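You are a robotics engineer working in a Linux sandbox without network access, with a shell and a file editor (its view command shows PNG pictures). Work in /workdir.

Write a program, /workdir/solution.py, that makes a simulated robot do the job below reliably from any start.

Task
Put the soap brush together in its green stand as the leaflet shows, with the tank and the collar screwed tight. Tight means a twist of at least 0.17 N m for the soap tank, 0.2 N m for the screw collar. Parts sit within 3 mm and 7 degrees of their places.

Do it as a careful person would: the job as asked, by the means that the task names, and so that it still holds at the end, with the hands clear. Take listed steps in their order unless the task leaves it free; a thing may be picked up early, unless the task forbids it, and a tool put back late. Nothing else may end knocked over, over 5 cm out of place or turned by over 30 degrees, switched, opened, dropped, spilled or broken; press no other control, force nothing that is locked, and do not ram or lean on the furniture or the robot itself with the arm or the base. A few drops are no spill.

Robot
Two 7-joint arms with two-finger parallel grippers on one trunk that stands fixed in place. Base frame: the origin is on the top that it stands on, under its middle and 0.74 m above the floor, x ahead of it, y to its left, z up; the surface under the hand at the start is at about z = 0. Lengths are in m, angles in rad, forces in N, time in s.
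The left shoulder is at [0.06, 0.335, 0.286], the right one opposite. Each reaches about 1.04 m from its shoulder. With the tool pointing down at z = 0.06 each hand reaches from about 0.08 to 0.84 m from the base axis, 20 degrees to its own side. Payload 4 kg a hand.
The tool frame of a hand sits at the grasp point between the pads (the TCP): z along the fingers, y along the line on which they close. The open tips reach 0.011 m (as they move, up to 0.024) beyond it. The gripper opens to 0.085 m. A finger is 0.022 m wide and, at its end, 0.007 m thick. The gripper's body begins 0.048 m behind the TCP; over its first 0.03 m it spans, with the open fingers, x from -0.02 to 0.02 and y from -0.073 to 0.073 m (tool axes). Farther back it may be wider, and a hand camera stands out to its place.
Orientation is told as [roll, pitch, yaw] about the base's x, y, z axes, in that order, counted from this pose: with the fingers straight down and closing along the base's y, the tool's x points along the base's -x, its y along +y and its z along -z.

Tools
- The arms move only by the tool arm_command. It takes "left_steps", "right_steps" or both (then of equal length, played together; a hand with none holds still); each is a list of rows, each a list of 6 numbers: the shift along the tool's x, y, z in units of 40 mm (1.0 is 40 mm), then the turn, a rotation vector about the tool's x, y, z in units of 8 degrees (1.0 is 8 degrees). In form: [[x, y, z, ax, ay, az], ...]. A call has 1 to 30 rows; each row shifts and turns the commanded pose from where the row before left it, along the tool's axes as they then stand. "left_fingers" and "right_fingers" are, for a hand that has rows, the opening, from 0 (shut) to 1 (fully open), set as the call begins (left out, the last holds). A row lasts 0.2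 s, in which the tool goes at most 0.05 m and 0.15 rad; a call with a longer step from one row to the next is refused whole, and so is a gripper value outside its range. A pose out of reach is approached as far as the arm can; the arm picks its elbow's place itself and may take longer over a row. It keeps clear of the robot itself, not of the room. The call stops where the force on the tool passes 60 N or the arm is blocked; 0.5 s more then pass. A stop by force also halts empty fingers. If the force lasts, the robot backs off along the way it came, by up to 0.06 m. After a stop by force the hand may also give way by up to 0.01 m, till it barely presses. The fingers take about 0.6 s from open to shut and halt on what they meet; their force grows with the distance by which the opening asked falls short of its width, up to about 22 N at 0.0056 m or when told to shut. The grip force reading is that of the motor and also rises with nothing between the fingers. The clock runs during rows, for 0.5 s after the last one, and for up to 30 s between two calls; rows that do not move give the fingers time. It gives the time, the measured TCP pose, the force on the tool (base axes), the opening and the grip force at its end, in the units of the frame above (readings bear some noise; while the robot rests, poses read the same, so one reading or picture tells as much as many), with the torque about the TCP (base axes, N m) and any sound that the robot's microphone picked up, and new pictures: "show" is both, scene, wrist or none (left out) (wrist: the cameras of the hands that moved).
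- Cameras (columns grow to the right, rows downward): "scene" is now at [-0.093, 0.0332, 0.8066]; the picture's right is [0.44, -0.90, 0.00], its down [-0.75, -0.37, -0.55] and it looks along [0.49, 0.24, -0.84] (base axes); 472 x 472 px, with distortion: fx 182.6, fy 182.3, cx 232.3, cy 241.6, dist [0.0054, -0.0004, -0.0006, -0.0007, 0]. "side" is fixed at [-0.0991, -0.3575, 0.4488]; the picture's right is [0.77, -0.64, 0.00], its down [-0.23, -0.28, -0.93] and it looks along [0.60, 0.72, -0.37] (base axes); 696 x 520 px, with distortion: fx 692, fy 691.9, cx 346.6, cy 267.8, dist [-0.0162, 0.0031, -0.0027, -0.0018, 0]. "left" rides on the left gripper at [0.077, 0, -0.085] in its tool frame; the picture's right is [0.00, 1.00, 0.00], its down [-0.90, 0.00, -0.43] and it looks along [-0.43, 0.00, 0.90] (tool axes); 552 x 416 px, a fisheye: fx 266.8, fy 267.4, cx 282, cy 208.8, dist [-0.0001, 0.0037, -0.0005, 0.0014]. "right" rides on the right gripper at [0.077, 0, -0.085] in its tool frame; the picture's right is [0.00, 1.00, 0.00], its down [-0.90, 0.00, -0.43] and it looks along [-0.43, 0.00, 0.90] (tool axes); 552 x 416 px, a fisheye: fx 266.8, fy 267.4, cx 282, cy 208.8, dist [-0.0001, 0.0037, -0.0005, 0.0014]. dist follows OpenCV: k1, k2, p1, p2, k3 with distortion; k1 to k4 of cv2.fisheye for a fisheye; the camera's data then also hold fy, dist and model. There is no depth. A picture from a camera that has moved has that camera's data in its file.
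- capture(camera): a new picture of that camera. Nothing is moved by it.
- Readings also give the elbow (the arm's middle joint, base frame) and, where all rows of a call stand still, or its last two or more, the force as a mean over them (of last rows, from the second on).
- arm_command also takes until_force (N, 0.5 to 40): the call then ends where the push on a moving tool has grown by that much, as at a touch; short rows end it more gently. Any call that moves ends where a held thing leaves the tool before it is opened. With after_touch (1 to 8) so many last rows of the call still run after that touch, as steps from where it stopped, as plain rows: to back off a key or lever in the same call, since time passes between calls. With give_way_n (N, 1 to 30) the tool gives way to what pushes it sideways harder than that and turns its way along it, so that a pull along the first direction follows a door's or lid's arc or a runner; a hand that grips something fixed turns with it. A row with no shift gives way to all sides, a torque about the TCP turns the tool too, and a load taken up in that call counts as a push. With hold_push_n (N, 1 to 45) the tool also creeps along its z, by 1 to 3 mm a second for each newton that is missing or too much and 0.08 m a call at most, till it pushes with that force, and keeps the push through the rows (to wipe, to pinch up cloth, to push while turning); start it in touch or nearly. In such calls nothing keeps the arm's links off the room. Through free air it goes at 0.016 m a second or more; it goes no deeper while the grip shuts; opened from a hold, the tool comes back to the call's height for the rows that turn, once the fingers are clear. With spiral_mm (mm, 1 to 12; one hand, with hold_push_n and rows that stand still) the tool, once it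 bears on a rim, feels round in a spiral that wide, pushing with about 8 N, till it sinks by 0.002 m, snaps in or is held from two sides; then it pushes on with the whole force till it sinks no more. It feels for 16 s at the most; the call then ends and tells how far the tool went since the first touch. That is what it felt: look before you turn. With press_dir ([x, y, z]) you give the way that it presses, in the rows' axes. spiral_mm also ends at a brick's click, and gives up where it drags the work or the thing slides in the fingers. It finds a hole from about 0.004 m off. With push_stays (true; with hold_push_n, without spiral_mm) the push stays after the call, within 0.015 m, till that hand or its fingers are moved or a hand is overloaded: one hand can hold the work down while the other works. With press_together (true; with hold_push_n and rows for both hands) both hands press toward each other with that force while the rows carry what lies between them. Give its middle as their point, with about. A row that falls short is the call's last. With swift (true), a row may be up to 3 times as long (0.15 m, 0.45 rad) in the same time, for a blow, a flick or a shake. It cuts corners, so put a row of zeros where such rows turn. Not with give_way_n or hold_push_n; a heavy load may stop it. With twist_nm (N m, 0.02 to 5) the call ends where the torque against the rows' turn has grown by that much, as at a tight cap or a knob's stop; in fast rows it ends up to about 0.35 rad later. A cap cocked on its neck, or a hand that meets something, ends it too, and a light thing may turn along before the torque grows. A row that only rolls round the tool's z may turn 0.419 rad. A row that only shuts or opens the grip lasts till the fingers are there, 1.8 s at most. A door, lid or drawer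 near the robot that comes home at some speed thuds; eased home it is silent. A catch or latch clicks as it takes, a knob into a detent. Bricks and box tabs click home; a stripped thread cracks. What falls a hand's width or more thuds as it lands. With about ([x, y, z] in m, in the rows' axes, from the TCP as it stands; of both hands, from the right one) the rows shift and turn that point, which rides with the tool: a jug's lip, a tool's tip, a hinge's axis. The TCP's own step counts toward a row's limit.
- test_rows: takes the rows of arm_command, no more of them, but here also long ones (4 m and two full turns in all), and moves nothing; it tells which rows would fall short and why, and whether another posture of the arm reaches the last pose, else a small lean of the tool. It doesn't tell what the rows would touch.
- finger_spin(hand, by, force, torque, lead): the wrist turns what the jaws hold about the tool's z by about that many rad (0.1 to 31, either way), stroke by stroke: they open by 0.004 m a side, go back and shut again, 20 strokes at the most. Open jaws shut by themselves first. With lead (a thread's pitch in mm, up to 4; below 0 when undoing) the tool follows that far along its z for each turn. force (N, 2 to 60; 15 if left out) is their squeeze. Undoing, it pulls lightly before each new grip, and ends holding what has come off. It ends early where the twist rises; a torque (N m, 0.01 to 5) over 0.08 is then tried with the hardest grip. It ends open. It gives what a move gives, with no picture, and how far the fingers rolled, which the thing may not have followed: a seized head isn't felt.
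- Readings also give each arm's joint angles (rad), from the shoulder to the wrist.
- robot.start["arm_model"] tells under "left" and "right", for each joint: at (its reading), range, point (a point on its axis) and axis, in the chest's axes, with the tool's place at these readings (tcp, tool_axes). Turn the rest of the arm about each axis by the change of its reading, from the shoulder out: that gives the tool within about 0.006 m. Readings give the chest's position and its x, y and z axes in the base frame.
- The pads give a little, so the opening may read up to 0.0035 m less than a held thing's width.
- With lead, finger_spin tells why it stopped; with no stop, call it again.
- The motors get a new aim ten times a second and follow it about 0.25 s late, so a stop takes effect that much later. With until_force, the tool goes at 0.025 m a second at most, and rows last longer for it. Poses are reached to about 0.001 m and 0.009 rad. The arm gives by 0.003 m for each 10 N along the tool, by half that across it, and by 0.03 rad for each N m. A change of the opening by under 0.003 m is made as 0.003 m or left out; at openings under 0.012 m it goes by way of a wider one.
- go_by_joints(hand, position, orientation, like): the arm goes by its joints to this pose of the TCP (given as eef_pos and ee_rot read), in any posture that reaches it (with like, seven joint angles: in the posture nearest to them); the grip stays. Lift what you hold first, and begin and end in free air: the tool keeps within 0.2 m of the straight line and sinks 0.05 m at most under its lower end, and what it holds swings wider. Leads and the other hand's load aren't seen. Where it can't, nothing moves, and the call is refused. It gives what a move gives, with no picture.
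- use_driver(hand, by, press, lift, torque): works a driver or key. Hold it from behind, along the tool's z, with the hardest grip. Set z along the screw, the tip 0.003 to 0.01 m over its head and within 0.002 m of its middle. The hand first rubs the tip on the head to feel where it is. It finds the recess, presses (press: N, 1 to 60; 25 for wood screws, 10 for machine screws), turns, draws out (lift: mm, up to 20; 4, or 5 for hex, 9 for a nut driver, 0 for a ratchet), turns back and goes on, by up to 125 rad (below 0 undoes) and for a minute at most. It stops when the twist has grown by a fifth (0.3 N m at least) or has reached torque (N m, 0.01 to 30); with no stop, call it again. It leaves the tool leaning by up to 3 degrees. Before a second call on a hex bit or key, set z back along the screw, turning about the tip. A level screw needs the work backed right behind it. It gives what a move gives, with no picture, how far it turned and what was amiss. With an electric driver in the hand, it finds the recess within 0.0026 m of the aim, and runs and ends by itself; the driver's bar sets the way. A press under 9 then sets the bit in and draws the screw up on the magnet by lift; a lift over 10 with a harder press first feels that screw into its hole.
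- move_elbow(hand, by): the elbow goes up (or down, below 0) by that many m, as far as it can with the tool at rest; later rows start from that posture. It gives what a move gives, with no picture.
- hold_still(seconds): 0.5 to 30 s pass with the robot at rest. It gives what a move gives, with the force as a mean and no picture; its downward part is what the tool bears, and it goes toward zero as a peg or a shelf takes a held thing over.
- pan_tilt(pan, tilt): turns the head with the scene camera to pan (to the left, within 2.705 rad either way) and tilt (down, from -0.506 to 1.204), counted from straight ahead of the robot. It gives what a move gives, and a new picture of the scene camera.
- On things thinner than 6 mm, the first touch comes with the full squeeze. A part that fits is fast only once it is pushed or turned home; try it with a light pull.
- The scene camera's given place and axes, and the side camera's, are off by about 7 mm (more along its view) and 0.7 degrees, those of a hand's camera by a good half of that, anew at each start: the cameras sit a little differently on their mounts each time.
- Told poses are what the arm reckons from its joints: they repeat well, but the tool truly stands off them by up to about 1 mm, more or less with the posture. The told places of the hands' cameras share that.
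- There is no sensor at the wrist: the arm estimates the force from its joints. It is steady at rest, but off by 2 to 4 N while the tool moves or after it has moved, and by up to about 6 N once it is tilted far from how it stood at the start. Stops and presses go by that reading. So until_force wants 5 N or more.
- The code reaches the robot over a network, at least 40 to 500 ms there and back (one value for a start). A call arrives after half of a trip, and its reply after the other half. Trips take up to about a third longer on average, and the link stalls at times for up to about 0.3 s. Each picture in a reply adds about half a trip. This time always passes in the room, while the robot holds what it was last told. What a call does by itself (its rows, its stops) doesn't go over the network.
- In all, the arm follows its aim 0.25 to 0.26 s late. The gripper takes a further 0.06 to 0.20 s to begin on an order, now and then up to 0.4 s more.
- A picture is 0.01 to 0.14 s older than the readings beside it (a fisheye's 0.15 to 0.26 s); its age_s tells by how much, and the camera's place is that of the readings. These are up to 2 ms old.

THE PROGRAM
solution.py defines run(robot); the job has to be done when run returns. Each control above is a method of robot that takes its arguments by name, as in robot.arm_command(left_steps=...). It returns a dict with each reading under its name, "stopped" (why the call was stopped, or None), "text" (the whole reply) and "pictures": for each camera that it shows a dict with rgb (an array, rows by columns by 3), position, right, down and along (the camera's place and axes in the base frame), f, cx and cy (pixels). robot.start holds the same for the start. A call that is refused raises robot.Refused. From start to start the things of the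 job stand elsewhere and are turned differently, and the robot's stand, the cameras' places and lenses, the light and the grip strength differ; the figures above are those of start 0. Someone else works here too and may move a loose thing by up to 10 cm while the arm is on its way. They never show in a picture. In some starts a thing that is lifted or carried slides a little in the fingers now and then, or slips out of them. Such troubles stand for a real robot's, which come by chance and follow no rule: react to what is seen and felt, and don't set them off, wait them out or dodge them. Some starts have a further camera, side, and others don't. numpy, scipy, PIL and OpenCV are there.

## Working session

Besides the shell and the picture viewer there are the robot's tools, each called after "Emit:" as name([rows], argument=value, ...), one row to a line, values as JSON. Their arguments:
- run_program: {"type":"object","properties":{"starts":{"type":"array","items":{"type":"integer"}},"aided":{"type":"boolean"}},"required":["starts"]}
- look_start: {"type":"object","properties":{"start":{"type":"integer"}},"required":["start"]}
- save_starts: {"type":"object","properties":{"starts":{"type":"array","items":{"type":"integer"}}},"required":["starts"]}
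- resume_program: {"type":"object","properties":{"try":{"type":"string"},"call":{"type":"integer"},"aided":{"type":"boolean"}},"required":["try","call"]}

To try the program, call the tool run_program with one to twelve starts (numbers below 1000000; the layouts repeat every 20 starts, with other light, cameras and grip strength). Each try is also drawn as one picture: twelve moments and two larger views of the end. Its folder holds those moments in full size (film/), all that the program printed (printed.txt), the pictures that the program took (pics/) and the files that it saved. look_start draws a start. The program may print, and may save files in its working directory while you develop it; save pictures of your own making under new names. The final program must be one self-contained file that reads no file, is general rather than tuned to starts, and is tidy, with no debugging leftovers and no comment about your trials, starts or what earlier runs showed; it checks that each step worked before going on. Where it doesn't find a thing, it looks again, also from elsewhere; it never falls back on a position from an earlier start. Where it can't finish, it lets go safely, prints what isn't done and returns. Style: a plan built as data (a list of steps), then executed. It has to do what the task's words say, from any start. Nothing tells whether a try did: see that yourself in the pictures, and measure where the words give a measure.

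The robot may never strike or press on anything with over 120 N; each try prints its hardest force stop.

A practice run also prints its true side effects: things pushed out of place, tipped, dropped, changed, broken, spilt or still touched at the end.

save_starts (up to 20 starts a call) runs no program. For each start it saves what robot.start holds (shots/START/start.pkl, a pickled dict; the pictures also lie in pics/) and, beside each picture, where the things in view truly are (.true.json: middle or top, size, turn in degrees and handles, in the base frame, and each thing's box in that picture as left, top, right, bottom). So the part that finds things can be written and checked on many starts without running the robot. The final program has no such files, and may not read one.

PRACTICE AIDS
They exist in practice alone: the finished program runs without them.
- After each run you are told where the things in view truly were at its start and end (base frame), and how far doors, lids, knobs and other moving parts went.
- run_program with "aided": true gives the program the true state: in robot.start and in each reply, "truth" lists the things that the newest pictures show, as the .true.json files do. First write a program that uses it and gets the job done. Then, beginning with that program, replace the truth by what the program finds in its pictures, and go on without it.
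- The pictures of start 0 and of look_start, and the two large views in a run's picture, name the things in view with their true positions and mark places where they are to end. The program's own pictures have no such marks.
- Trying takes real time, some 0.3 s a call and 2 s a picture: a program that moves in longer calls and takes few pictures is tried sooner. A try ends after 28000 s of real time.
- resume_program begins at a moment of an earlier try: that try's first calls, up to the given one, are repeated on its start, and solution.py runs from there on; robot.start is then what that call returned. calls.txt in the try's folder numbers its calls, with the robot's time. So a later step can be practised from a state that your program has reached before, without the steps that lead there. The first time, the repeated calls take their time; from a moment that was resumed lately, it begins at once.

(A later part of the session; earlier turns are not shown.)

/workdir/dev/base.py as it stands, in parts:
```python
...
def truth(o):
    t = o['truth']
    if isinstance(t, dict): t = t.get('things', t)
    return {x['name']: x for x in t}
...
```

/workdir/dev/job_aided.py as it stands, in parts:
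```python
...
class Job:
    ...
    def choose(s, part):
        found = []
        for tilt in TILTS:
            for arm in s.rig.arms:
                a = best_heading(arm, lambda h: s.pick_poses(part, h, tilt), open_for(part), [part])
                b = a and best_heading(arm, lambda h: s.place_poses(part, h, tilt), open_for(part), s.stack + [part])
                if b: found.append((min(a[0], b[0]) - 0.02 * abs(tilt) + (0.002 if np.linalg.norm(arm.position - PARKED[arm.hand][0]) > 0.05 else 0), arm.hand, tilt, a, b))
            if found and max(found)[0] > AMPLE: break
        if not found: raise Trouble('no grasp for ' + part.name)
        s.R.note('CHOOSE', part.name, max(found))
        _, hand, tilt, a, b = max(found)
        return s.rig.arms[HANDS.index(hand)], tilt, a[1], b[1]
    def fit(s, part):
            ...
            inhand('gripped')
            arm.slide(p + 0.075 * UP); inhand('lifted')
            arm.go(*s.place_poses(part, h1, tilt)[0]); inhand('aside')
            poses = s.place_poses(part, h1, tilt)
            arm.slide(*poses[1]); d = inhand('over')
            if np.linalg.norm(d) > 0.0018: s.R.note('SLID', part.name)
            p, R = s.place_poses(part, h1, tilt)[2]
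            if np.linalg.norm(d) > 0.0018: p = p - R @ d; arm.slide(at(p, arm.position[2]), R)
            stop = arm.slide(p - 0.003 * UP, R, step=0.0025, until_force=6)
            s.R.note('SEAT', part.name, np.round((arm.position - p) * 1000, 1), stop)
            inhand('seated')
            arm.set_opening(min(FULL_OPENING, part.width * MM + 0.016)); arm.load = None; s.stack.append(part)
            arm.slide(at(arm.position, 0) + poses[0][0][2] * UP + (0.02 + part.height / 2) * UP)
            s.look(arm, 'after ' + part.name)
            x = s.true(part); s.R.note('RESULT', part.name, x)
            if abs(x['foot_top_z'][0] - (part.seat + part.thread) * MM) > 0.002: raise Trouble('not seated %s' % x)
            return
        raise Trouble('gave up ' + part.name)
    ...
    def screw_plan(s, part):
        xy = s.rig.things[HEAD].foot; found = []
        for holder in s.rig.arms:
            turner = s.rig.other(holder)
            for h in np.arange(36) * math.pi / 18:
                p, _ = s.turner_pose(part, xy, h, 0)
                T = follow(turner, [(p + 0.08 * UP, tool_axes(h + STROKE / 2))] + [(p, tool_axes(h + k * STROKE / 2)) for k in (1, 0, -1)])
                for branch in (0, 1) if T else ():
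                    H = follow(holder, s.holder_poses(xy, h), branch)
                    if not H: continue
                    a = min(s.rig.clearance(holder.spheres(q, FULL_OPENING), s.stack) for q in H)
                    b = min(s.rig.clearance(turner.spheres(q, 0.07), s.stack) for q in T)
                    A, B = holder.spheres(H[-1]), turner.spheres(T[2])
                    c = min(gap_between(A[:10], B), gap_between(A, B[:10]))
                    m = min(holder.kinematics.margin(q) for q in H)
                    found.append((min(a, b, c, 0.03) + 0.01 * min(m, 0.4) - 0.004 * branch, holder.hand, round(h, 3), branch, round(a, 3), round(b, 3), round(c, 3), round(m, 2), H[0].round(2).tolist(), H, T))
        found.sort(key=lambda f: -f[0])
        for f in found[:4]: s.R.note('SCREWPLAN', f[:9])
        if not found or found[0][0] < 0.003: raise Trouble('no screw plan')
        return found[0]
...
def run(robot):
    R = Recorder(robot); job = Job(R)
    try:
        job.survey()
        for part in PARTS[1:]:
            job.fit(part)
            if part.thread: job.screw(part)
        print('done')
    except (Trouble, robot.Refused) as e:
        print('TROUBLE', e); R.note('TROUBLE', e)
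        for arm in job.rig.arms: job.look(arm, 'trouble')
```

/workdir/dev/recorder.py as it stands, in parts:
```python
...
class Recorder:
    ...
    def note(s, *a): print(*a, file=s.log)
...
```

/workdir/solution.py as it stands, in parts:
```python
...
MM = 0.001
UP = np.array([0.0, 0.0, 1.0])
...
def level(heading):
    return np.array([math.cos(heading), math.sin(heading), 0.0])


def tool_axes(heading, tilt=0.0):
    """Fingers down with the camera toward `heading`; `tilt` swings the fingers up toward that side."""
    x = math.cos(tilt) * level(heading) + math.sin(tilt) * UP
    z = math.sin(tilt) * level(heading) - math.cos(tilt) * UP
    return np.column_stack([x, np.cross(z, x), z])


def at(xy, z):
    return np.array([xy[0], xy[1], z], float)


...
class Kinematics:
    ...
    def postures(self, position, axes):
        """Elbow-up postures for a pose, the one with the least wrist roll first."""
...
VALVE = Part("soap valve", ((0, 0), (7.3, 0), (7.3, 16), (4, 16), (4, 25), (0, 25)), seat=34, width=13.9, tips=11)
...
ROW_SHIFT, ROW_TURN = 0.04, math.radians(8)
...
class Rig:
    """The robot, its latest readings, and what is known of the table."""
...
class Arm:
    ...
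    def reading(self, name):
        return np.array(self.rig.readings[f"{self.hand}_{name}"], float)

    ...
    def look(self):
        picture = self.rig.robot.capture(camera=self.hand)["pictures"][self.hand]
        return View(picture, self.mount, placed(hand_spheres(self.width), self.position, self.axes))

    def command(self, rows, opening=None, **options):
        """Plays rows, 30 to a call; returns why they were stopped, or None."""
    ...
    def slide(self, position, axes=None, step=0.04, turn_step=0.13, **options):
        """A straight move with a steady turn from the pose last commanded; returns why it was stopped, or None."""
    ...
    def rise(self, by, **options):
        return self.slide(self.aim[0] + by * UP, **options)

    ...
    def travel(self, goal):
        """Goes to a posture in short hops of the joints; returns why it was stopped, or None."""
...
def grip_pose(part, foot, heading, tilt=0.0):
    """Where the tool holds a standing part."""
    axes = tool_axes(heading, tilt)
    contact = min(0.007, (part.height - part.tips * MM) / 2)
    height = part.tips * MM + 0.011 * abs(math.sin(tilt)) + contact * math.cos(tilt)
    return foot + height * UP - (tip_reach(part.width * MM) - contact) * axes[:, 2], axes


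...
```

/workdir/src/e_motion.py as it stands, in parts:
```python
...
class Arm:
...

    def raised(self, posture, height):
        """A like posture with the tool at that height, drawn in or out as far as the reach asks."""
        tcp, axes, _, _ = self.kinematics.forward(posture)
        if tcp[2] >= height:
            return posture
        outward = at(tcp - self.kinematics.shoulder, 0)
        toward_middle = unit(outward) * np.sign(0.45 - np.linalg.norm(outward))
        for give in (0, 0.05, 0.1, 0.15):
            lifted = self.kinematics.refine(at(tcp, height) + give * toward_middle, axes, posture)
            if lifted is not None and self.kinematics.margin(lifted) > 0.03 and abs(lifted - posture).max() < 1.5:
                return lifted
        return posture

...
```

Emit:
resume_program(try="021_start3", call=84, aided=true)

```text
start 3: the program ran to its end; ended at 258 s after 44 calls; force stops 0; side effects: sb valve is still touched; picture: runs/023_start3/film.png
truly, at the start (base frame, m): brush stand middle [0.364, 0.137, 0.011], turned 129.0 degrees; bristle head middle [0.482, 0.302, 0.019], turned 69.0 degrees; soap valve middle [0.367, 0.303, 0.013], turned -83.0 degrees; pump spring middle [0.269, 0.08, 0.013], turned -114.0 degrees; pump piston middle [0.243, 0.19, 0.014], turned -60.0 degrees; pump button middle [0.443, -0.129, 0.01], turned -62.0 degrees; soap tank middle [0.271, 0.006, 0.026], turned 73.0 degrees; screw collar middle [0.491, 0.196, 0.007], turned 78.0 degrees; caddy divider middle [0.328, -0.193, 0.081], turned 0.0 degrees; olive slice middle [0.411, 0.51, 0.021], turned -90.0 degrees; salami slice middle [0.329, 0.51, 0.021], turned -90.0 degrees; serving board middle [0.429, 0.51, 0.005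], turned -90.0 degrees; leaflet middle [0.637, 0.11, 0.133], turned -90.0 degrees; plate hoop middle [0.328, -0.223, 0.052], turned -90.0 degrees; garlic dip middle [0.494, 0.545, 0.024], turned -90.0 degrees; pesto dip middle [0.534, 0.475, 0.024], turned -90.0 degrees
truly, at the end (base frame, m): brush stand middle [0.365, 0.134, 0.011], turned 119.0 degrees; bristle head middle [0.364, 0.134, 0.025], turned -48.0 degrees; soap valve middle [0.363, 0.134, 0.046], turned -114.0 degrees; pump spring middle [0.269, 0.08, 0.013], turned -114.0 degrees; pump piston middle [0.243, 0.19, 0.014], turned -60.0 degrees; pump button middle [0.443, -0.129, 0.01], turned -62.0 degrees; soap tank middle [0.271, 0.006, 0.026], turned 73.0 degrees; screw collar middle [0.491, 0.196, 0.007], turned 78.0 degrees; leaflet middle [0.637, 0.11, 0.133], turned -90.0 degrees; plate hoop middle [0.328, -0.373, 0.052], turned -90.0 degrees; plate hoop middle [0.328, -0.343, 0.052], turned -90.0 degrees; plate hoop middle [0.328, -0.313, 0.052], turned -90.0 degrees; caddy divider middle [0.328, -0.193, 0.081], turned 0.0 degrees; plate hoop middle [0.328, -0.283, 0.052], turned -90.0 degrees; drainer base middle [0.373, -0.575, 0.016], turned -90.0 degrees; long rail middle [0.226, -0.41, 0.005], turned -90.0 degrees
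```

```bash
cd /workdir; grep -E "^[AB] |spiral|until" runs/023_start3/log.txt | cut -c1-420
```

```text
5 t184 arm l 7 {'until_force': 12} [364.4, 135.5, 78.1] [0.002, 0.0, -1.568] F [-0.1, 0.3, 1.6] Tz -0.01 w 0.0139 42.9 q3 0.028 STOP in row 6 (left hand): force  valve(365, 135, 55, -113, 0)
A 0 0 [ 0.4 -0.5  8.6]
6 t187 arm l 3 {'hold_push_n': 10, 'spiral_mm': 4} [363.3, 135.3, 69.7] [0.0, 0.009, -1.569] F [-0.5, -0.2, 4.0] Tz 0.16 w 0.0139 43.0 q3 0.038 STOP in row 3 (left hand): it sank and bears again, or is held from two sides ['the left tool went since the first touch: [-0.0014, -0.0004, -0.0081]'] head(364, 135, 25, -60, 0) valve(363, 135, 47, -113, 0)
B 0 0 [-0.7 -0.7  0.2]
10 t191 arm l 7 {'until_force': 12} [364.2, 134.4, 78.2] [0.002, 0.0, -1.568] F [0.7, 1.3, 1.8] Tz 0.12 w 0.0139 42.6 q3 0.04 STOP in row 6 (left hand): force  valve(365, 134, 55, -113, 0)
A 0 -0.8 [0.2 0.2 8.7]
11 t194 arm l 3 {'hold_push_n': 10, 'spiral_mm': 4} [364.4, 136.0, 69.9] [-0.005, 0.004, -1.569] F [0.9, -0.2, 2.5] Tz 0.11 w 0.0139 42.7 q3 0.044 STOP in row 3 (left hand): it sank and bears again, or is held from two sides ['the left tool went since the first touch: [0.0001, 0.0014, -0.0081]'] head(365, 135, 25, -61, 0) valve(365, 135, 47, -113, 0)
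B 0 -0.8 [0.4 1.8 0.4]
15 t199 arm l 7 {'until_force': 12} [365.1, 135.5, 69.7] [-0.004, 0.004, -1.569] F [-1.3, 0.8, 9.4] Tz 0.28 w 0.0139 43.3 q3 0.049   head(364, 135, 25, -61, 0) valve(365, 135, 46, -113, 0)
A 0 0.8 [ 0.1 -0.3  0.2]
19 t203 arm l 7 {'until_force': 12} [365.1, 135.0, 77.3] [0.0, 0.0, -1.569] F [0.0, -1.2, 0.4] Tz 0.0 w 0.0139 42.7 q3 0.028 STOP in row 6 (left hand): force  stand(364, 136, 11, 129, 0) head(365, 135, 25, -62, 0) valve(365, 135, 54, -113, 0)
A 0.8 0 [0.3 0.  7.8]
20 t221 arm l 3 {'hold_push_n': 10, 'spiral_mm': 4} [364.2, 135.3, 69.6] [0.007, -0.005, -1.575] F [-0.4, -2.1, 7.6] Tz 0.02 w 0.0139 43.0 q3 0.049  ['the left tool went since the first touch: [-0.0003, 0.0001, 0.0]'] stand(365, 135, 11, 119, 0) head(366, 134, 25, -51, 0) valve(365, 134, 46, -114, 1)
B 0.8 0 [-0.6  0.3  0.1]
24 t226 arm l 7 {'until_force': 12} [365.6, 134.3, 78.4] [0.0, -0.002, -1.574] F [-0.1, -0.8, 3.4] Tz 0.09 w 0.0139 42.8 q3 0.03 STOP in row 6 (left hand): force  head(365, 135, 25, -50, 0) valve(366, 134, 55, -113, 0)
A -0.8 0 [0.4 0.3 8.9]
25 t229 arm l 3 {'hold_push_n': 10, 'spiral_mm': 4} [365.0, 134.8, 69.8] [0.002, -0.003, -1.574] F [-1.4, -0.3, 2.9] Tz 0.15 w 0.0139 43.3 q3 0.031 STOP in row 3 (left hand): it sank and bears again, or is held from two sides ['the left tool went since the first touch: [-0.0006, 0.0007, -0.0083]'] head(365, 134, 25, -50, 0) valve(365, 134, 47, -114, 0)
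B -0.8 0 [-0.2  0.8  0.3]
29 t233 arm l 7 {'until_force': 12} [365.9, 132.1, 79.5] [0.007, -0.007, -1.574] F [-0.6, 0.6, 2.8] Tz -0.01 w 0.0139 42.6 q3 0.038 STOP in row 6 (left hand): force  valve(366, 131, 56, -114, 1)
A 0 -1.6 [ 0.9 -0.3 10. ]
30 t238 arm l 3 {'hold_push_n': 10, 'spiral_mm': 4} [365.2, 133.1, 69.8] [-0.005, 0.003, -1.574] F [-0.1, 1.6, 2.7] Tz 0.08 w 0.0139 42.8 q3 0.042 STOP in row 3 (left hand): it sank and bears again, or is held from two sides ['the left tool went since the first touch: [0.0001, 0.0007, -0.0089]'] head(365, 133, 25, -50, 0) valve(365, 133, 47, -114, 0)
B 0 -1.6 [0.2 0.7 0.3]
34 t242 arm l 7 {'until_force': 12} [367.2, 133.3, 78.4] [0.002, -0.004, -1.574] F [0.3, -0.1, 1.6] Tz 0.16 w 0.0139 43.1 q3 0.028 STOP in row 6 (left hand): force  head(366, 133, 25, -50, 0) valve(367, 133, 55, -114, 0)
A 1.6 0 [0.6 0.3 8.9]
35 t245 arm l 3 {'hold_push_n': 10, 'spiral_mm': 4} [366.4, 133.4, 69.7] [-0.004, 0.002, -1.576] F [0.5, 0.8, 0.0] Tz 0.1 w 0.0139 42.8 q3 0.031 STOP in row 3 (left hand): it sank and bears again, or is held from two sides ['the left tool went since the first touch: [-0.0001, 0.0, -0.0077]'] stand(365, 134, 11, 119, 0) valve(367, 133, 47, -114, 0)
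B 1.6 0 [-0.2  0.4  0.2]
39 t250 arm l 7 {'until_force': 12} [366.6, 135.4, 69.6] [-0.004, 0.002, -1.576] F [-2.1, 0.7, 8.4] Tz 0.2 w 0.0139 42.5 q3 0.037   head(366, 134, 25, -50, 0) valve(366, 135, 46, -114, 0)
A 0 2.5 [ 0.6 -0.1  0.1]
43 t254 arm l 7 {'until_force': 12} [364.3, 134.5, 78.1] [0.0, 0.0, -1.574] F [-0.4, 0.7, 1.9] Tz -0.04 w 0.0139 42.8 q3 0.049 STOP in row 6 (left hand): force  valve(364, 134, 55, -114, 0)
A -2.5 0 [0.8 0.5 8.6]
44 t258 arm l 3 {'hold_push_n': 10, 'spiral_mm': 4} [363.1, 134.6, 69.7] [-0.003, 0.0, -1.574] F [-0.5, -1.0, 2.3] Tz 0.11 w 0.0139 42.9 q3 0.049 STOP in row 3 (left hand): it sank and bears again, or is held from two sides ['the left tool went since the first touch: [-0.0011, 0.0001, -0.008]'] head(364, 134, 25, -48, 0) valve(363, 134, 46, -114, 0)
B -2.5 0 [-0.4  0.6  0.2]
```

```bash
cd /workdir && cat > dev/x1.py <<'E'
def wiggle(arm, radius, press):
    corners = [np.zeros(3)] + [radius * level(a) - press * UP for a in np.arange(7) * math.pi / 3] + [-press * UP]
    rows = [np.r_[arm.aim[1].T @ step / ROW_SHIFT, 0, 0, 0] for step in np.diff(corners, axis=0)]
    stop = arm.command(rows); arm.aim = (arm.aim[0] - press * UP, arm.aim[1])
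def run(robot):
    R = Recorder(robot); rig = Rig(R); arm = rig.arms[0]
    arm.look()
    axes = tool_axes(math.pi / 2)
    def over(dx, dy):
        c = R.truth['bristle head']['centre']
        p, _ = grip_pose(VALVE, at(c, 0) + np.array([dx, dy, 0]) * MM, math.pi / 2)
        arm.slide(at(arm.aim[0], p[2] + 0.052))
        arm.travel(arm.kinematics.postures(p + 0.06 * UP, axes)[0])
        arm.slide(p + 0.048 * UP, axes)
        return p + 0.034 * UP
    rig.clearance = lambda *a, **k: 0.05
    for dx, dy in [(0, 0), (0, -0.8), (0, 0.8), (0.8, 0), (-0.8, 0), (0, -1.6), (1.6, 0), (0, 2.5), (-2.5, 0), (2.5, 0), (0, -2.5), (0.5,0.5), (-0.5,0.5), (3,2)]:
        p = over(dx, dy); out = []
        for r in (1, 1.5, 2.5, 3.5, 0):
            arm.slide(p - 0.003 * UP, step=0.0025, until_force=6)
            z = arm.position[2]; out.append(round((z - p[2]) * 1000, 1))
            if z - p[2] < 0.0015 or not r: break
            wiggle(arm, r * MM, 0.0025); out.append(('w', round((arm.position[2] - z) * 1000, 1), arm.reading('wrist_force')[2]))
            if z - arm.position[2] < 0.0015: arm.rise(0.004)
        R.note('A', dx, dy, out, R.truth['soap valve']['tilt'], R.truth['brush stand']['centre'], R.truth['brush stand']['yaw'])
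E
cat src/[a-f]_*.py dev/recorder.py dev/x1.py > solution.py
```

```text
(no output)
```

Emit:
resume_program(try="021_start3", call=84, aided=true)

```text
start 3: the program ran to its end; ended at 330 s after 110 calls; force stops 0; side effects: sb valve is still touched; picture: runs/024_start3/film.png
truly, at the start (base frame, m): brush stand middle [0.364, 0.137, 0.011], turned 129.0 degrees; bristle head middle [0.482, 0.302, 0.019], turned 69.0 degrees; soap valve middle [0.367, 0.303, 0.013], turned -83.0 degrees; pump spring middle [0.269, 0.08, 0.013], turned -114.0 degrees; pump piston middle [0.243, 0.19, 0.014], turned -60.0 degrees; pump button middle [0.443, -0.129, 0.01], turned -62.0 degrees; soap tank middle [0.271, 0.006, 0.026], turned 73.0 degrees; screw collar middle [0.491, 0.196, 0.007], turned 78.0 degrees; caddy divider middle [0.328, -0.193, 0.081], turned 0.0 degrees; olive slice middle [0.411, 0.51, 0.021], turned -90.0 degrees; salami slice middle [0.329, 0.51, 0.021], turned -90.0 degrees; serving board middle [0.429, 0.51, 0.005], turned -90.0 degrees; leaflet middle [0.637, 0.11, 0.133], turned -90.0 degrees; plate hoop middle [0.328, -0.223, 0.052], turned -90.0 degrees; garlic dip middle [0.494, 0.545, 0.024], turned -90.0 degrees; pesto dip middle [0.534, 0.475, 0.024], turned -90.0 degrees
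truly, at the end (base frame, m): brush stand middle [0.365, 0.135, 0.011], turned 129.0 degrees; bristle head middle [0.367, 0.136, 0.025], turned -60.0 degrees; soap valve middle [0.368, 0.135, 0.047], turned -113.0 degrees; pump spring middle [0.269, 0.08, 0.013], turned -114.0 degrees; pump piston middle [0.243, 0.19, 0.014], turned -60.0 degrees; pump button middle [0.443, -0.129, 0.01], turned -62.0 degrees; soap tank middle [0.271, 0.006, 0.026], turned 73.0 degrees; screw collar middle [0.491, 0.196, 0.007], turned 78.0 degrees; leaflet middle [0.637, 0.11, 0.133], turned -90.0 degrees; plate hoop middle [0.328, -0.373, 0.052], turned -90.0 degrees; plate hoop middle [0.328, -0.343, 0.052], turned -90.0 degrees; plate hoop middle [0.328, -0.313, 0.052], turned -90.0 degrees; caddy divider middle [0.328, -0.193, 0.081], turned 0.0 degrees; plate hoop middle [0.328, -0.283, 0.052], turned -90.0 degrees; drainer base middle [0.373, -0.575, 0.016], turned -90.0 degrees; long rail middle [0.226, -0.41, 0.005], turned -90.0 degrees
```

```bash
cd /workdir; grep -E "^[AB] " runs/024_start3/log.txt | sed 's/np.float64//g' | cut -c1-420
```

```text
A 0 0 [(8.5), ('w', (-3.0), (3.1)), (0.5)] 0 [0.364, 0.137, 0.011] 129.0
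A 0 -0.8 [(9.2), ('w', (-1.0), (2.5)), (8.6), ('w', (-2.8), (1.1)), (0.5)] 0 [0.364, 0.136, 0.011] 129.0
A 0 0.8 [(7.9), ('w', (-2.8), (1.2)), (0.3)] 0 [0.364, 0.136, 0.011] 129.0
A 0.8 0 [(8.4), ('w', (-2.6), (0.8)), (0.5)] 0 [0.364, 0.136, 0.011] 129.0
A -0.8 0 [(8.5), ('w', (-3.1), (2.0)), (0.2)] 0 [0.364, 0.136, 0.011] 129.0
A 0 -1.6 [(9.2), ('w', (-0.9), (5.1)), (9.5), ('w', (-2.4), (1.5)), (0.5)] 0 [0.365, 0.136, 0.011] 129.0
A 1.6 0 [(8.8), ('w', (-0.6), (4.7)), (8.0), ('w', (-2.9), (2.2)), (0.4)] 0 [0.365, 0.136, 0.011] 129.0
A 0 2.5 [(8.5), ('w', (-2.7), (-0.4)), (0.3)] 0 [0.365, 0.136, 0.011] 129.0
A -2.5 0 [(8.4), ('w', (-2.9), (0.5)), (0.2)] 0 [0.365, 0.136, 0.011] 129.0
A 2.5 0 [(10.2), ('w', (-0.1), (8.6)), (10.4), ('w', (-0.2), (8.2)), (9.8), ('w', (-3.3), (-0.2)), (0.2)] 0 [0.365, 0.136, 0.011] 129.0
A 0 -2.5 [(9.8), ('w', (-1.1), (4.8)), (9.3), ('w', (-2.5), (-1.0)), (0.3)] 0 [0.365, 0.136, 0.011] 129.0
A 0.5 0.5 [(8.0), ('w', (-2.7), (0.5)), (0.5)] 0 [0.365, 0.136, 0.011] 129.0
A -0.5 0.5 [(0.2)] 0 [0.365, 0.136, 0.011] 129.0
A 3 2 [(10.3), ('w', (-0.1), (6.8)), (10.3), ('w', (-0.1), (6.4)), (10.3), ('w', (-0.2), (6.8)), (10.1), ('w', (-2.8), (1.5)), (0.3)] 0 [0.365, 0.135, 0.011] 129.0
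```

```bash
cd /workdir && python3 - <<'E'
s=open('src/e_motion.py').read()
s=s.replace('''    def raised(self''','''    def wiggle(self, radius, press):
        """Goes once round a small circle, aimed this much lower than the tool stands."""
        position, axes = self.aim
        circle = [radius * level(angle) - press * UP for angle in np.arange(7) * math.pi / 3]
        shifts = np.diff([np.zeros(3), *circle, -press * UP], axis=0)
        self.command([np.r_[axes.T @ shift / ROW_SHIFT, 0, 0, 0] for shift in shifts])
        self.aim = (position - press * UP, axes)

    def raised(self''')
open('src/e_motion.py','w').write(s)
s=open('dev/job_aided.py').read()
s=s.replace('''            stop = arm.slide(p - 0.003 * UP, R, step=0.0025, until_force=6)
            s.R.note('SEAT', part.name, np.round((arm.position - p) * 1000, 1), stop)
''','''            out = []
            for r in (1, 1.5, 2.5, 3.5, 3.5, 0):
                arm.slide(p - 0.003 * UP, R, step=0.0025, until_force=6)
                z = arm.position[2]; out.append(round(float(z - p[2]) * 1000, 1))
                if z - p[2] < 0.0017 or not r: break
                arm.wiggle(r * MM, 0.0025); out.append(('w', round(float(arm.position[2] - z) * 1000, 1)))
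                if z - arm.position[2] < 0.0015: arm.rise(0.004)
            s.R.note('SEAT', part.name, out)
''')
s=s.replace("if abs(x['foot_top_z'][0] - (part.seat + part.thread) * MM) > 0.002:","if abs(x['centre'][2] - part.height / 2 - (part.seat + part.thread) * MM) > 0.002 or x['tilt'] > 6:")
s=s.replace("print('done')","print('done')").replace("print('TROUBLE', e)","print('TROUBLE', str(e)[:150])")
s=s.replace("s.R.note('CHOOSE', part.name, max(found))","s.R.note('CHOOSE', part.name, max(found)[1:3], np.round(max(found)[3:], 3).tolist())")
s=s.replace("s.R.note('SCREWPLAN', f[:9])","s.R.note('SCREWPLAN', *f[:9])")
open('dev/job_aided.py','w').write(s)
E
cat src/[a-f]_*.py dev/recorder.py dev/job_aided.py > solution.py
```

```text
(no output)
```

Emit:
run_program(starts=[3], aided=true)

```text
start 3: the program crashed; ended at 301 s after 168 calls; force stops 0; side effects: sb head is still touched; sb tank is still touched; picture: runs/025_start3/film.png
truly, at the start (base frame, m): brush stand middle [0.364, 0.137, 0.011], turned 129.0 degrees; bristle head middle [0.482, 0.302, 0.019], turned 69.0 degrees; soap valve middle [0.367, 0.303, 0.013], turned -83.0 degrees; pump spring middle [0.269, 0.08, 0.013], turned -114.0 degrees; pump piston middle [0.243, 0.19, 0.014], turned -60.0 degrees; pump button middle [0.443, -0.129, 0.01], turned -62.0 degrees; soap tank middle [0.271, 0.006, 0.026], turned 73.0 degrees; screw collar middle [0.491, 0.196, 0.007], turned 78.0 degrees; caddy divider middle [0.328, -0.193, 0.081], turned 0.0 degrees; olive slice middle [0.411, 0.51, 0.021], turned -90.0 degrees; salami slice middle [0.329, 0.51, 0.021], turned -90.0 degrees; serving board middle [0.429, 0.51, 0.005], turned -90.0 degrees; leaflet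 middle [0.637, 0.11, 0.133], turned -90.0 degrees; plate hoop middle [0.328, -0.223, 0.052], turned -90.0 degrees; garlic dip middle [0.494, 0.545, 0.024], turned -90.0 degrees; pesto dip middle [0.534, 0.475, 0.024], turned -90.0 degrees
truly, at the end (base frame, m): brush stand middle [0.364, 0.137, 0.011], turned 129.0 degrees; bristle head middle [0.363, 0.137, 0.025], turned -59.0 degrees; soap valve middle [0.363, 0.137, 0.047], turned -112.0 degrees; pump spring middle [0.363, 0.136, 0.063], turned -112.0 degrees; pump piston middle [0.363, 0.137, 0.08], turned -59.0 degrees; pump button middle [0.443, -0.129, 0.01], turned -62.0 degrees; soap tank middle [0.363, 0.137, 0.066], turned 74.0 degrees; screw collar middle [0.491, 0.196, 0.007], turned 78.0 degrees; leaflet middle [0.637, 0.11, 0.133], turned -90.0 degrees; caddy divider middle [0.328, -0.193, 0.081], turned 0.0 degrees; plate hoop middle [0.328, -0.223, 0.052], turned -90.0 degrees; salami slice middle [0.329, 0.51, 0.021], turned -90.0 degrees; olive slice middle [0.411, 0.51, 0.021], turned -90.0 degrees; drain bung middle [0.226, -0.22, 0.013], turned -90.0 degrees; pesto dip middle [0.534, 0.475, 0.024], turned -90.0 degrees; serving board middle [0.429, 0.51, 0.005], turned -90.0 degrees
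Traceback (most recent call last):
  File "solution.py", line 782, in run
    if part.thread: job.screw(part)
                    ~~~~~~~~~^^^^^^
  File "solution.py", line 759, in screw
    stop = turner.shift([0, 0, 0.001], [0, 0, STROKE], turn_step=0.075, twist_nm=0.25)
           ^^^^^^^^^^^^
AttributeError: 'Arm' object has no attribute 'shift'
```

```bash
cd /workdir; grep -E "^[A-Z]" runs/025_start3/log.txt | grep -v -E "^(INHAND|RESULT)" | cut -c1-220
```

```text
CHOOSE bristle head ('left', 0.0) [[0.017, 3.927], [0.018, 1.571]]
SEAT bristle head [0.7]
CHOOSE soap valve ('left', 0.0) [[0.017, 2.094], [0.018, 1.571]]
SEAT soap valve [-1.0]
CHOOSE pump spring ('left', 0.0) [[0.018, 1.571], [0.018, 1.571]]
SEAT pump spring [-0.5]
CHOOSE pump piston ('right', 0.0) [[0.018, 6.021], [0.018, 6.021]]
SEAT pump piston [-0.6]
CHOOSE soap tank ('right', 0.0) [[0.018, 6.021], [0.018, 6.021]]
SEAT soap tank [0.0]
SCREWPLAN 0.0313762621188494 right 1.92 0 0.059 0.093 0.052 0.14 [0.4, 0.88, 0.0, 1.87, -1.47, 1.2, 2.72]
SCREWPLAN 0.031070687458784645 right 0.698 0 0.034 0.103 0.052 0.11 [1.32, 0.81, 0.0, 2.42, -0.61, -1.26, -0.06]
SCREWPLAN 0.030324926734743598 right 0.873 0 0.083 0.099 0.05 0.03 [1.14, 0.82, 0.0, 2.5, -0.25, -1.36, -0.05]
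SCREWPLAN 0.030000000000000002 right 1.92 1 0.059 0.093 0.052 0.67 [0.4, 0.88, 0.0, 1.86, 1.68, -1.2, -0.42]
```

```bash
cd /workdir && grep -E "^[0-9]" runs/025_start3/log.txt | sed -n '1,48p;150,170p' | cut -c1-150
```

```text
1 t1 arm l 1  [382.9, 461.9, 325.5] [0.0, 0.001, 0.0] F [0.1, -0.1, 0.0] Tz 0.01 w 0.0851 0.0 q3 1.04   stand(364, 137, 11, 129, 0) head(482, 302, 19,
2 t2 arm r 2  [374.9, 26.4, 320.2] [0.002, 0.0, 0.0] F [0.3, 0.1, 1.4] Tz -0.14 w 0.0851 0.0 q3 -0.031   
3 t6 go_ l 0  [369.9, 550.9, 330.4] [-0.005, 0.033, -0.878] F [-2.5, 0.0, 0.3] Tz 0.01 w 0.0851 0.1 q3 0.574   
4 t9 go_ l 0  [330.1, 640.3, 339.7] [-0.002, -0.002, -1.738] F [-1.1, -1.2, 0.9] Tz -0.11 w 0.0851 0.0 q3 0.005   
5 t18 go_ r 0  [585.0, -120.5, 350.1] [0.0, -0.002, -3.14] F [1.2, 0.0, 1.8] Tz 0.0 w 0.0851 0.0 q3 0.037   
6 PIC right survey 
7 t22 go_ r 0  [329.7, 99.7, 299.9] [0.002, -0.003, -1.574] F [1.8, -1.1, 3.5] Tz -0.11 w 0.0851 0.1 q3 -0.035   
8 PIC right survey 
9 t26 go_ r 0  [249.4, 50.5, 300.5] [0.002, -0.003, -0.242] F [3.3, -0.5, -0.6] Tz 0.02 w 0.0851 0.1 q3 -0.058   
10 PIC right survey 
11 t32 go_ r 0  [289.5, 2.1, 300.6] [0.002, 0.002, -2.142] F [0.2, -0.1, 0.5] Tz -0.07 w 0.0851 0.0 q3 -0.019   
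12 t38 go_ r 0  [319.9, -49.9, 300.1] [-0.004, 0.0, 2.244] F [-0.1, -0.4, 1.8] Tz -0.02 w 0.0851 0.1 q3 0.016   
13 PIC right survey 
14 t41 go_ r 0  [401.6, -276.3, 321.6] [0.0, 0.002, 1.995] F [2.5, -0.6, 0.0] Tz -0.11 w 0.0851 0.0 q3 0.086   
15 t44 go_ r 0  [329.9, -480.2, 340.0] [-0.003, -0.005, 1.742] F [0.2, -1.2, 0.3] Tz -0.08 w 0.0851 0.1 q3 0.251   
16 PIC right survey 
17 t45 go_ l 0  [330.2, 640.2, 339.6] [-0.002, -0.002, -1.738] F [-1.0, -1.3, 0.9] Tz -0.1 w 0.0851 0.2 q3 0.005   
18 PIC left survey 
19 t47 go_ l 0  [483.6, 536.8, 349.0] [-0.007, -0.003, -2.436] F [0.2, 0.8, 0.9] Tz 0.09 w 0.0851 0.0 q3 0.01   
20 t49 go_ l 0  [585.1, 359.6, 350.4] [0.002, 0.004, 3.141] F [0.9, 0.8, -0.1] Tz 0.11 w 0.0851 0.1 q3 -0.003   
21 PIC left survey 
22 t52 go_ l 0  [584.7, 99.8, 349.9] [0.0, 0.005, -3.141] F [0.7, 0.0, 0.8] Tz 0.07 w 0.0851 0.0 q3 -0.026   
23 PIC left survey 
24 t55 go_ l 0  [467.4, 120.4, 344.0] [-0.007, 0.003, 2.354] F [1.2, -1.6, 0.8] Tz 0.04 w 0.0851 0.0 q3 -0.04   
25 t58 go_ l 0  [329.6, 169.9, 300.2] [-0.005, 0.002, 1.571] F [0.3, -1.6, 1.0] Tz 0.06 w 0.0851 0.0 q3 -0.119   
26 PIC left survey 
27 t66 go_ l 0  [330.2, 330.5, 300.2] [-0.004, 0.0, -1.545] F [-1.2, -0.7, 1.1] Tz 0.04 w 0.0851 0.2 q3 0.089   
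28 PIC left survey 
29 t70 go_ l 0  [325.0, 125.1, 129.4] [-0.002, -0.004, -2.847] F [0.5, -1.0, -0.8] Tz 0.16 w 0.0851 0.1 q3 -0.007   
30 PIC left calib stand 
31 t76 go_ l 0  [363.5, 133.9, 129.7] [-0.002, -0.002, 1.869] F [-0.2, -1.7, 0.3] Tz -0.05 w 0.0851 0.0 q3 -0.04   
32 t81 go_ l 0  [402.5, 148.5, 129.7] [-0.003, 0.002, 0.302] F [-0.5, -0.4, 0.3] Tz -0.11 w 0.0851 0.0 q3 -0.045   
33 PIC left calib stand 
34 t87 go_ l 0  [468.7, 408.1, 227.9] [-0.003, -0.002, 2.426] F [-1.0, -0.1, 0.3] Tz -0.06 w 0.0851 0.0 q3 -0.012   
35 t92 go_ l 0  [329.5, 640.0, 340.3] [0.004, -0.002, -1.739] F [-0.2, -1.5, 2.3] Tz -0.06 w 0.0851 0.0 q3 0.03   
36 t94 go_ r 0  [476.6, -214.5, 255.8] [0.028, 0.032, 2.6] F [0.1, -0.6, 1.0] Tz 0.0 w 0.0851 0.0 q3 0.122   
37 t97 go_ r 0  [325.6, 125.4, 129.5] [0.0, 0.002, -2.84] F [-0.3, -1.4, 1.0] Tz -0.03 w 0.0851 0.0 q3 -0.016   
38 PIC right calib stand 
39 t102 go_ r 0  [363.7, 138.9, 129.2] [0.002, -0.002, -1.273] F [0.6, -1.0, 1.6] Tz -0.05 w 0.0851 0.0 q3 -0.03   
40 t108 go_ r 0  [402.2, 148.8, 130.4] [0.002, 0.0, 0.3] F [0.6, -0.1, 1.3] Tz -0.14 w 0.0851 0.0 q3 -0.073   
41 PIC right calib stand 
42 t112 go_ r 0  [518.2, -102.3, 227.3] [0.003, -0.01, -1.305] F [-0.1, -1.1, -0.8] Tz -0.13 w 0.0851 0.0 q3 -0.068   
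43 t116 go_ r 0  [474.7, -340.8, 298.2] [0.009, 0.002, -2.925] F [1.4, 2.3, 0.2] Tz -0.09 w 0.0851 0.1 q3 -0.009   
44 t120 go_ r 0  [329.5, -480.5, 340.3] [-0.004, 0.0, 1.74] F [1.9, -0.3, 1.7] Tz -0.17 w 0.0851 0.1 q3 0.143   
45 t122 arm l 2 {'left_fingers': 0.934} [329.7, 639.8, 340.4] [0.004, -0.002, -1.74] F [-0.3, -1.4, 2.3] Tz -0.06 w 0.0792 0.2 q3 0.03   
46 t127 go_ l 0  [453.8, 494.7, 252.7] [0.0, -0.004, 2.67] F [-0.6, 1.8, 0.6] Tz 0.01 w 0.0792 0.1 q3 0.005   
47 t132 go_ l 0  [482.1, 302.3, 169.9] [0.0, 0.002, 0.784] F [-0.4, -0.9, 2.6] Tz 0.2 w 0.0792 0.0 q3 -0.024   
48 t133 go_ l 0  [481.1, 302.4, 117.7] [0.002, 0.002, 0.784] F [0.5, -0.4, 0.3] Tz 0.12 w 0.0792 0.0 q3 -0.031   
150 t268 go_ r 0  [292.0, 119.7, 160.2] [-0.838, 0.414, -1.969] F [-1.7, -4.4, -0.9] Tz -0.65 w 0.0851 0.1 q3 -0.045   
151 t273 go_ r 0  [371.4, 115.5, 169.6] [-0.002, 1.19, -1.222] F [1.9, -4.1, -1.0] Tz -0.13 w 0.0851 0.1 q3 -0.038   
152 t274 go_ r 0  [371.7, 116.0, 146.4] [0.0, 1.192, -1.22] F [2.3, -4.4, -1.2] Tz -0.04 w 0.0851 0.0 q3 -0.044   
153 PIC right holder over soap tank 
154 t275 arm r 1  [371.5, 115.9, 146.5] [0.0, 1.19, -1.22] F [2.2, -4.4, -1.1] Tz -0.06 w 0.0851 0.0 q3 -0.044   
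155 t280 arm r 3 {'until_force': 8} [371.6, 115.9, 42.3] [0.0, 1.19, -1.222] F [0.6, -4.8, -0.9] Tz -0.28 w 0.0851 0.0 q3 -0.045   
156 PIC right holder down soap tank 
157 t281 arm r 1 {'until_force': 8} [364.3, 134.1, 42.6] [0.0, 1.19, -1.222] F [1.3, -5.8, -1.5] Tz -0.27 w 0.0851 0.1 q3 -0.065   
158 t283 arm r 2 {'right_fingers': 0.0} [364.4, 134.2, 42.7] [0.001, 1.19, -1.22] F [0.9, -5.7, -1.0] Tz -0.34 w 0.0528 43.0 q3 -0.065   head(363, 137
159 PIC right holder grip soap tank 
160 t285 arm l 2 {'left_fingers': 0.842} [330.0, 639.8, 340.0] [0.0, 0.003, -1.744] F [2.8, -0.8, -0.6] Tz -0.01 w 0.0713 0.1 q3 0.009   
161 t288 go_ l 0  [435.6, 479.9, 277.3] [-0.004, 0.007, -1.426] F [0.6, 1.2, 0.6] Tz 0.08 w 0.0713 0.0 q3 -0.012   
162 t291 go_ l 0  [446.0, 293.8, 218.5] [-0.001, 0.003, -1.096] F [-0.2, 0.9, -0.3] Tz 0.11 w 0.0713 0.0 q3 0.003   
163 t294 go_ l 0  [363.9, 137.0, 166.6] [0.003, 0.002, -0.772] F [-1.0, -0.3, 1.5] Tz 0.01 w 0.0713 0.2 q3 0.026   
164 PIC left turner over soap tank 
165 t296 arm l 2  [363.4, 136.8, 126.8] [0.002, 0.002, -0.772] F [-2.7, -0.2, 1.6] Tz 0.17 w 0.0713 0.0 q3 0.03   
166 t298 arm l 2 {'until_force': 8} [362.8, 136.9, 87.0] [0.002, 0.002, -0.772] F [-0.4, -0.6, 0.2] Tz 0.05 w 0.0713 0.1 q3 0.164   
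167 t299 arm l 1  [362.8, 136.9, 87.0] [0.002, 0.002, -0.772] F [-0.2, -0.5, 0.3] Tz 0.05 w 0.0713 0.2 q3 0.164   
168 t301 arm l 2 {'left_fingers': 0.0} [362.8, 136.8, 87.2] [0.002, 0.002, -0.772] F [-0.4, -0.8, 0.4] Tz 0.05 w 0.0515 42.4 q3 0.164   spring(363, 13
```

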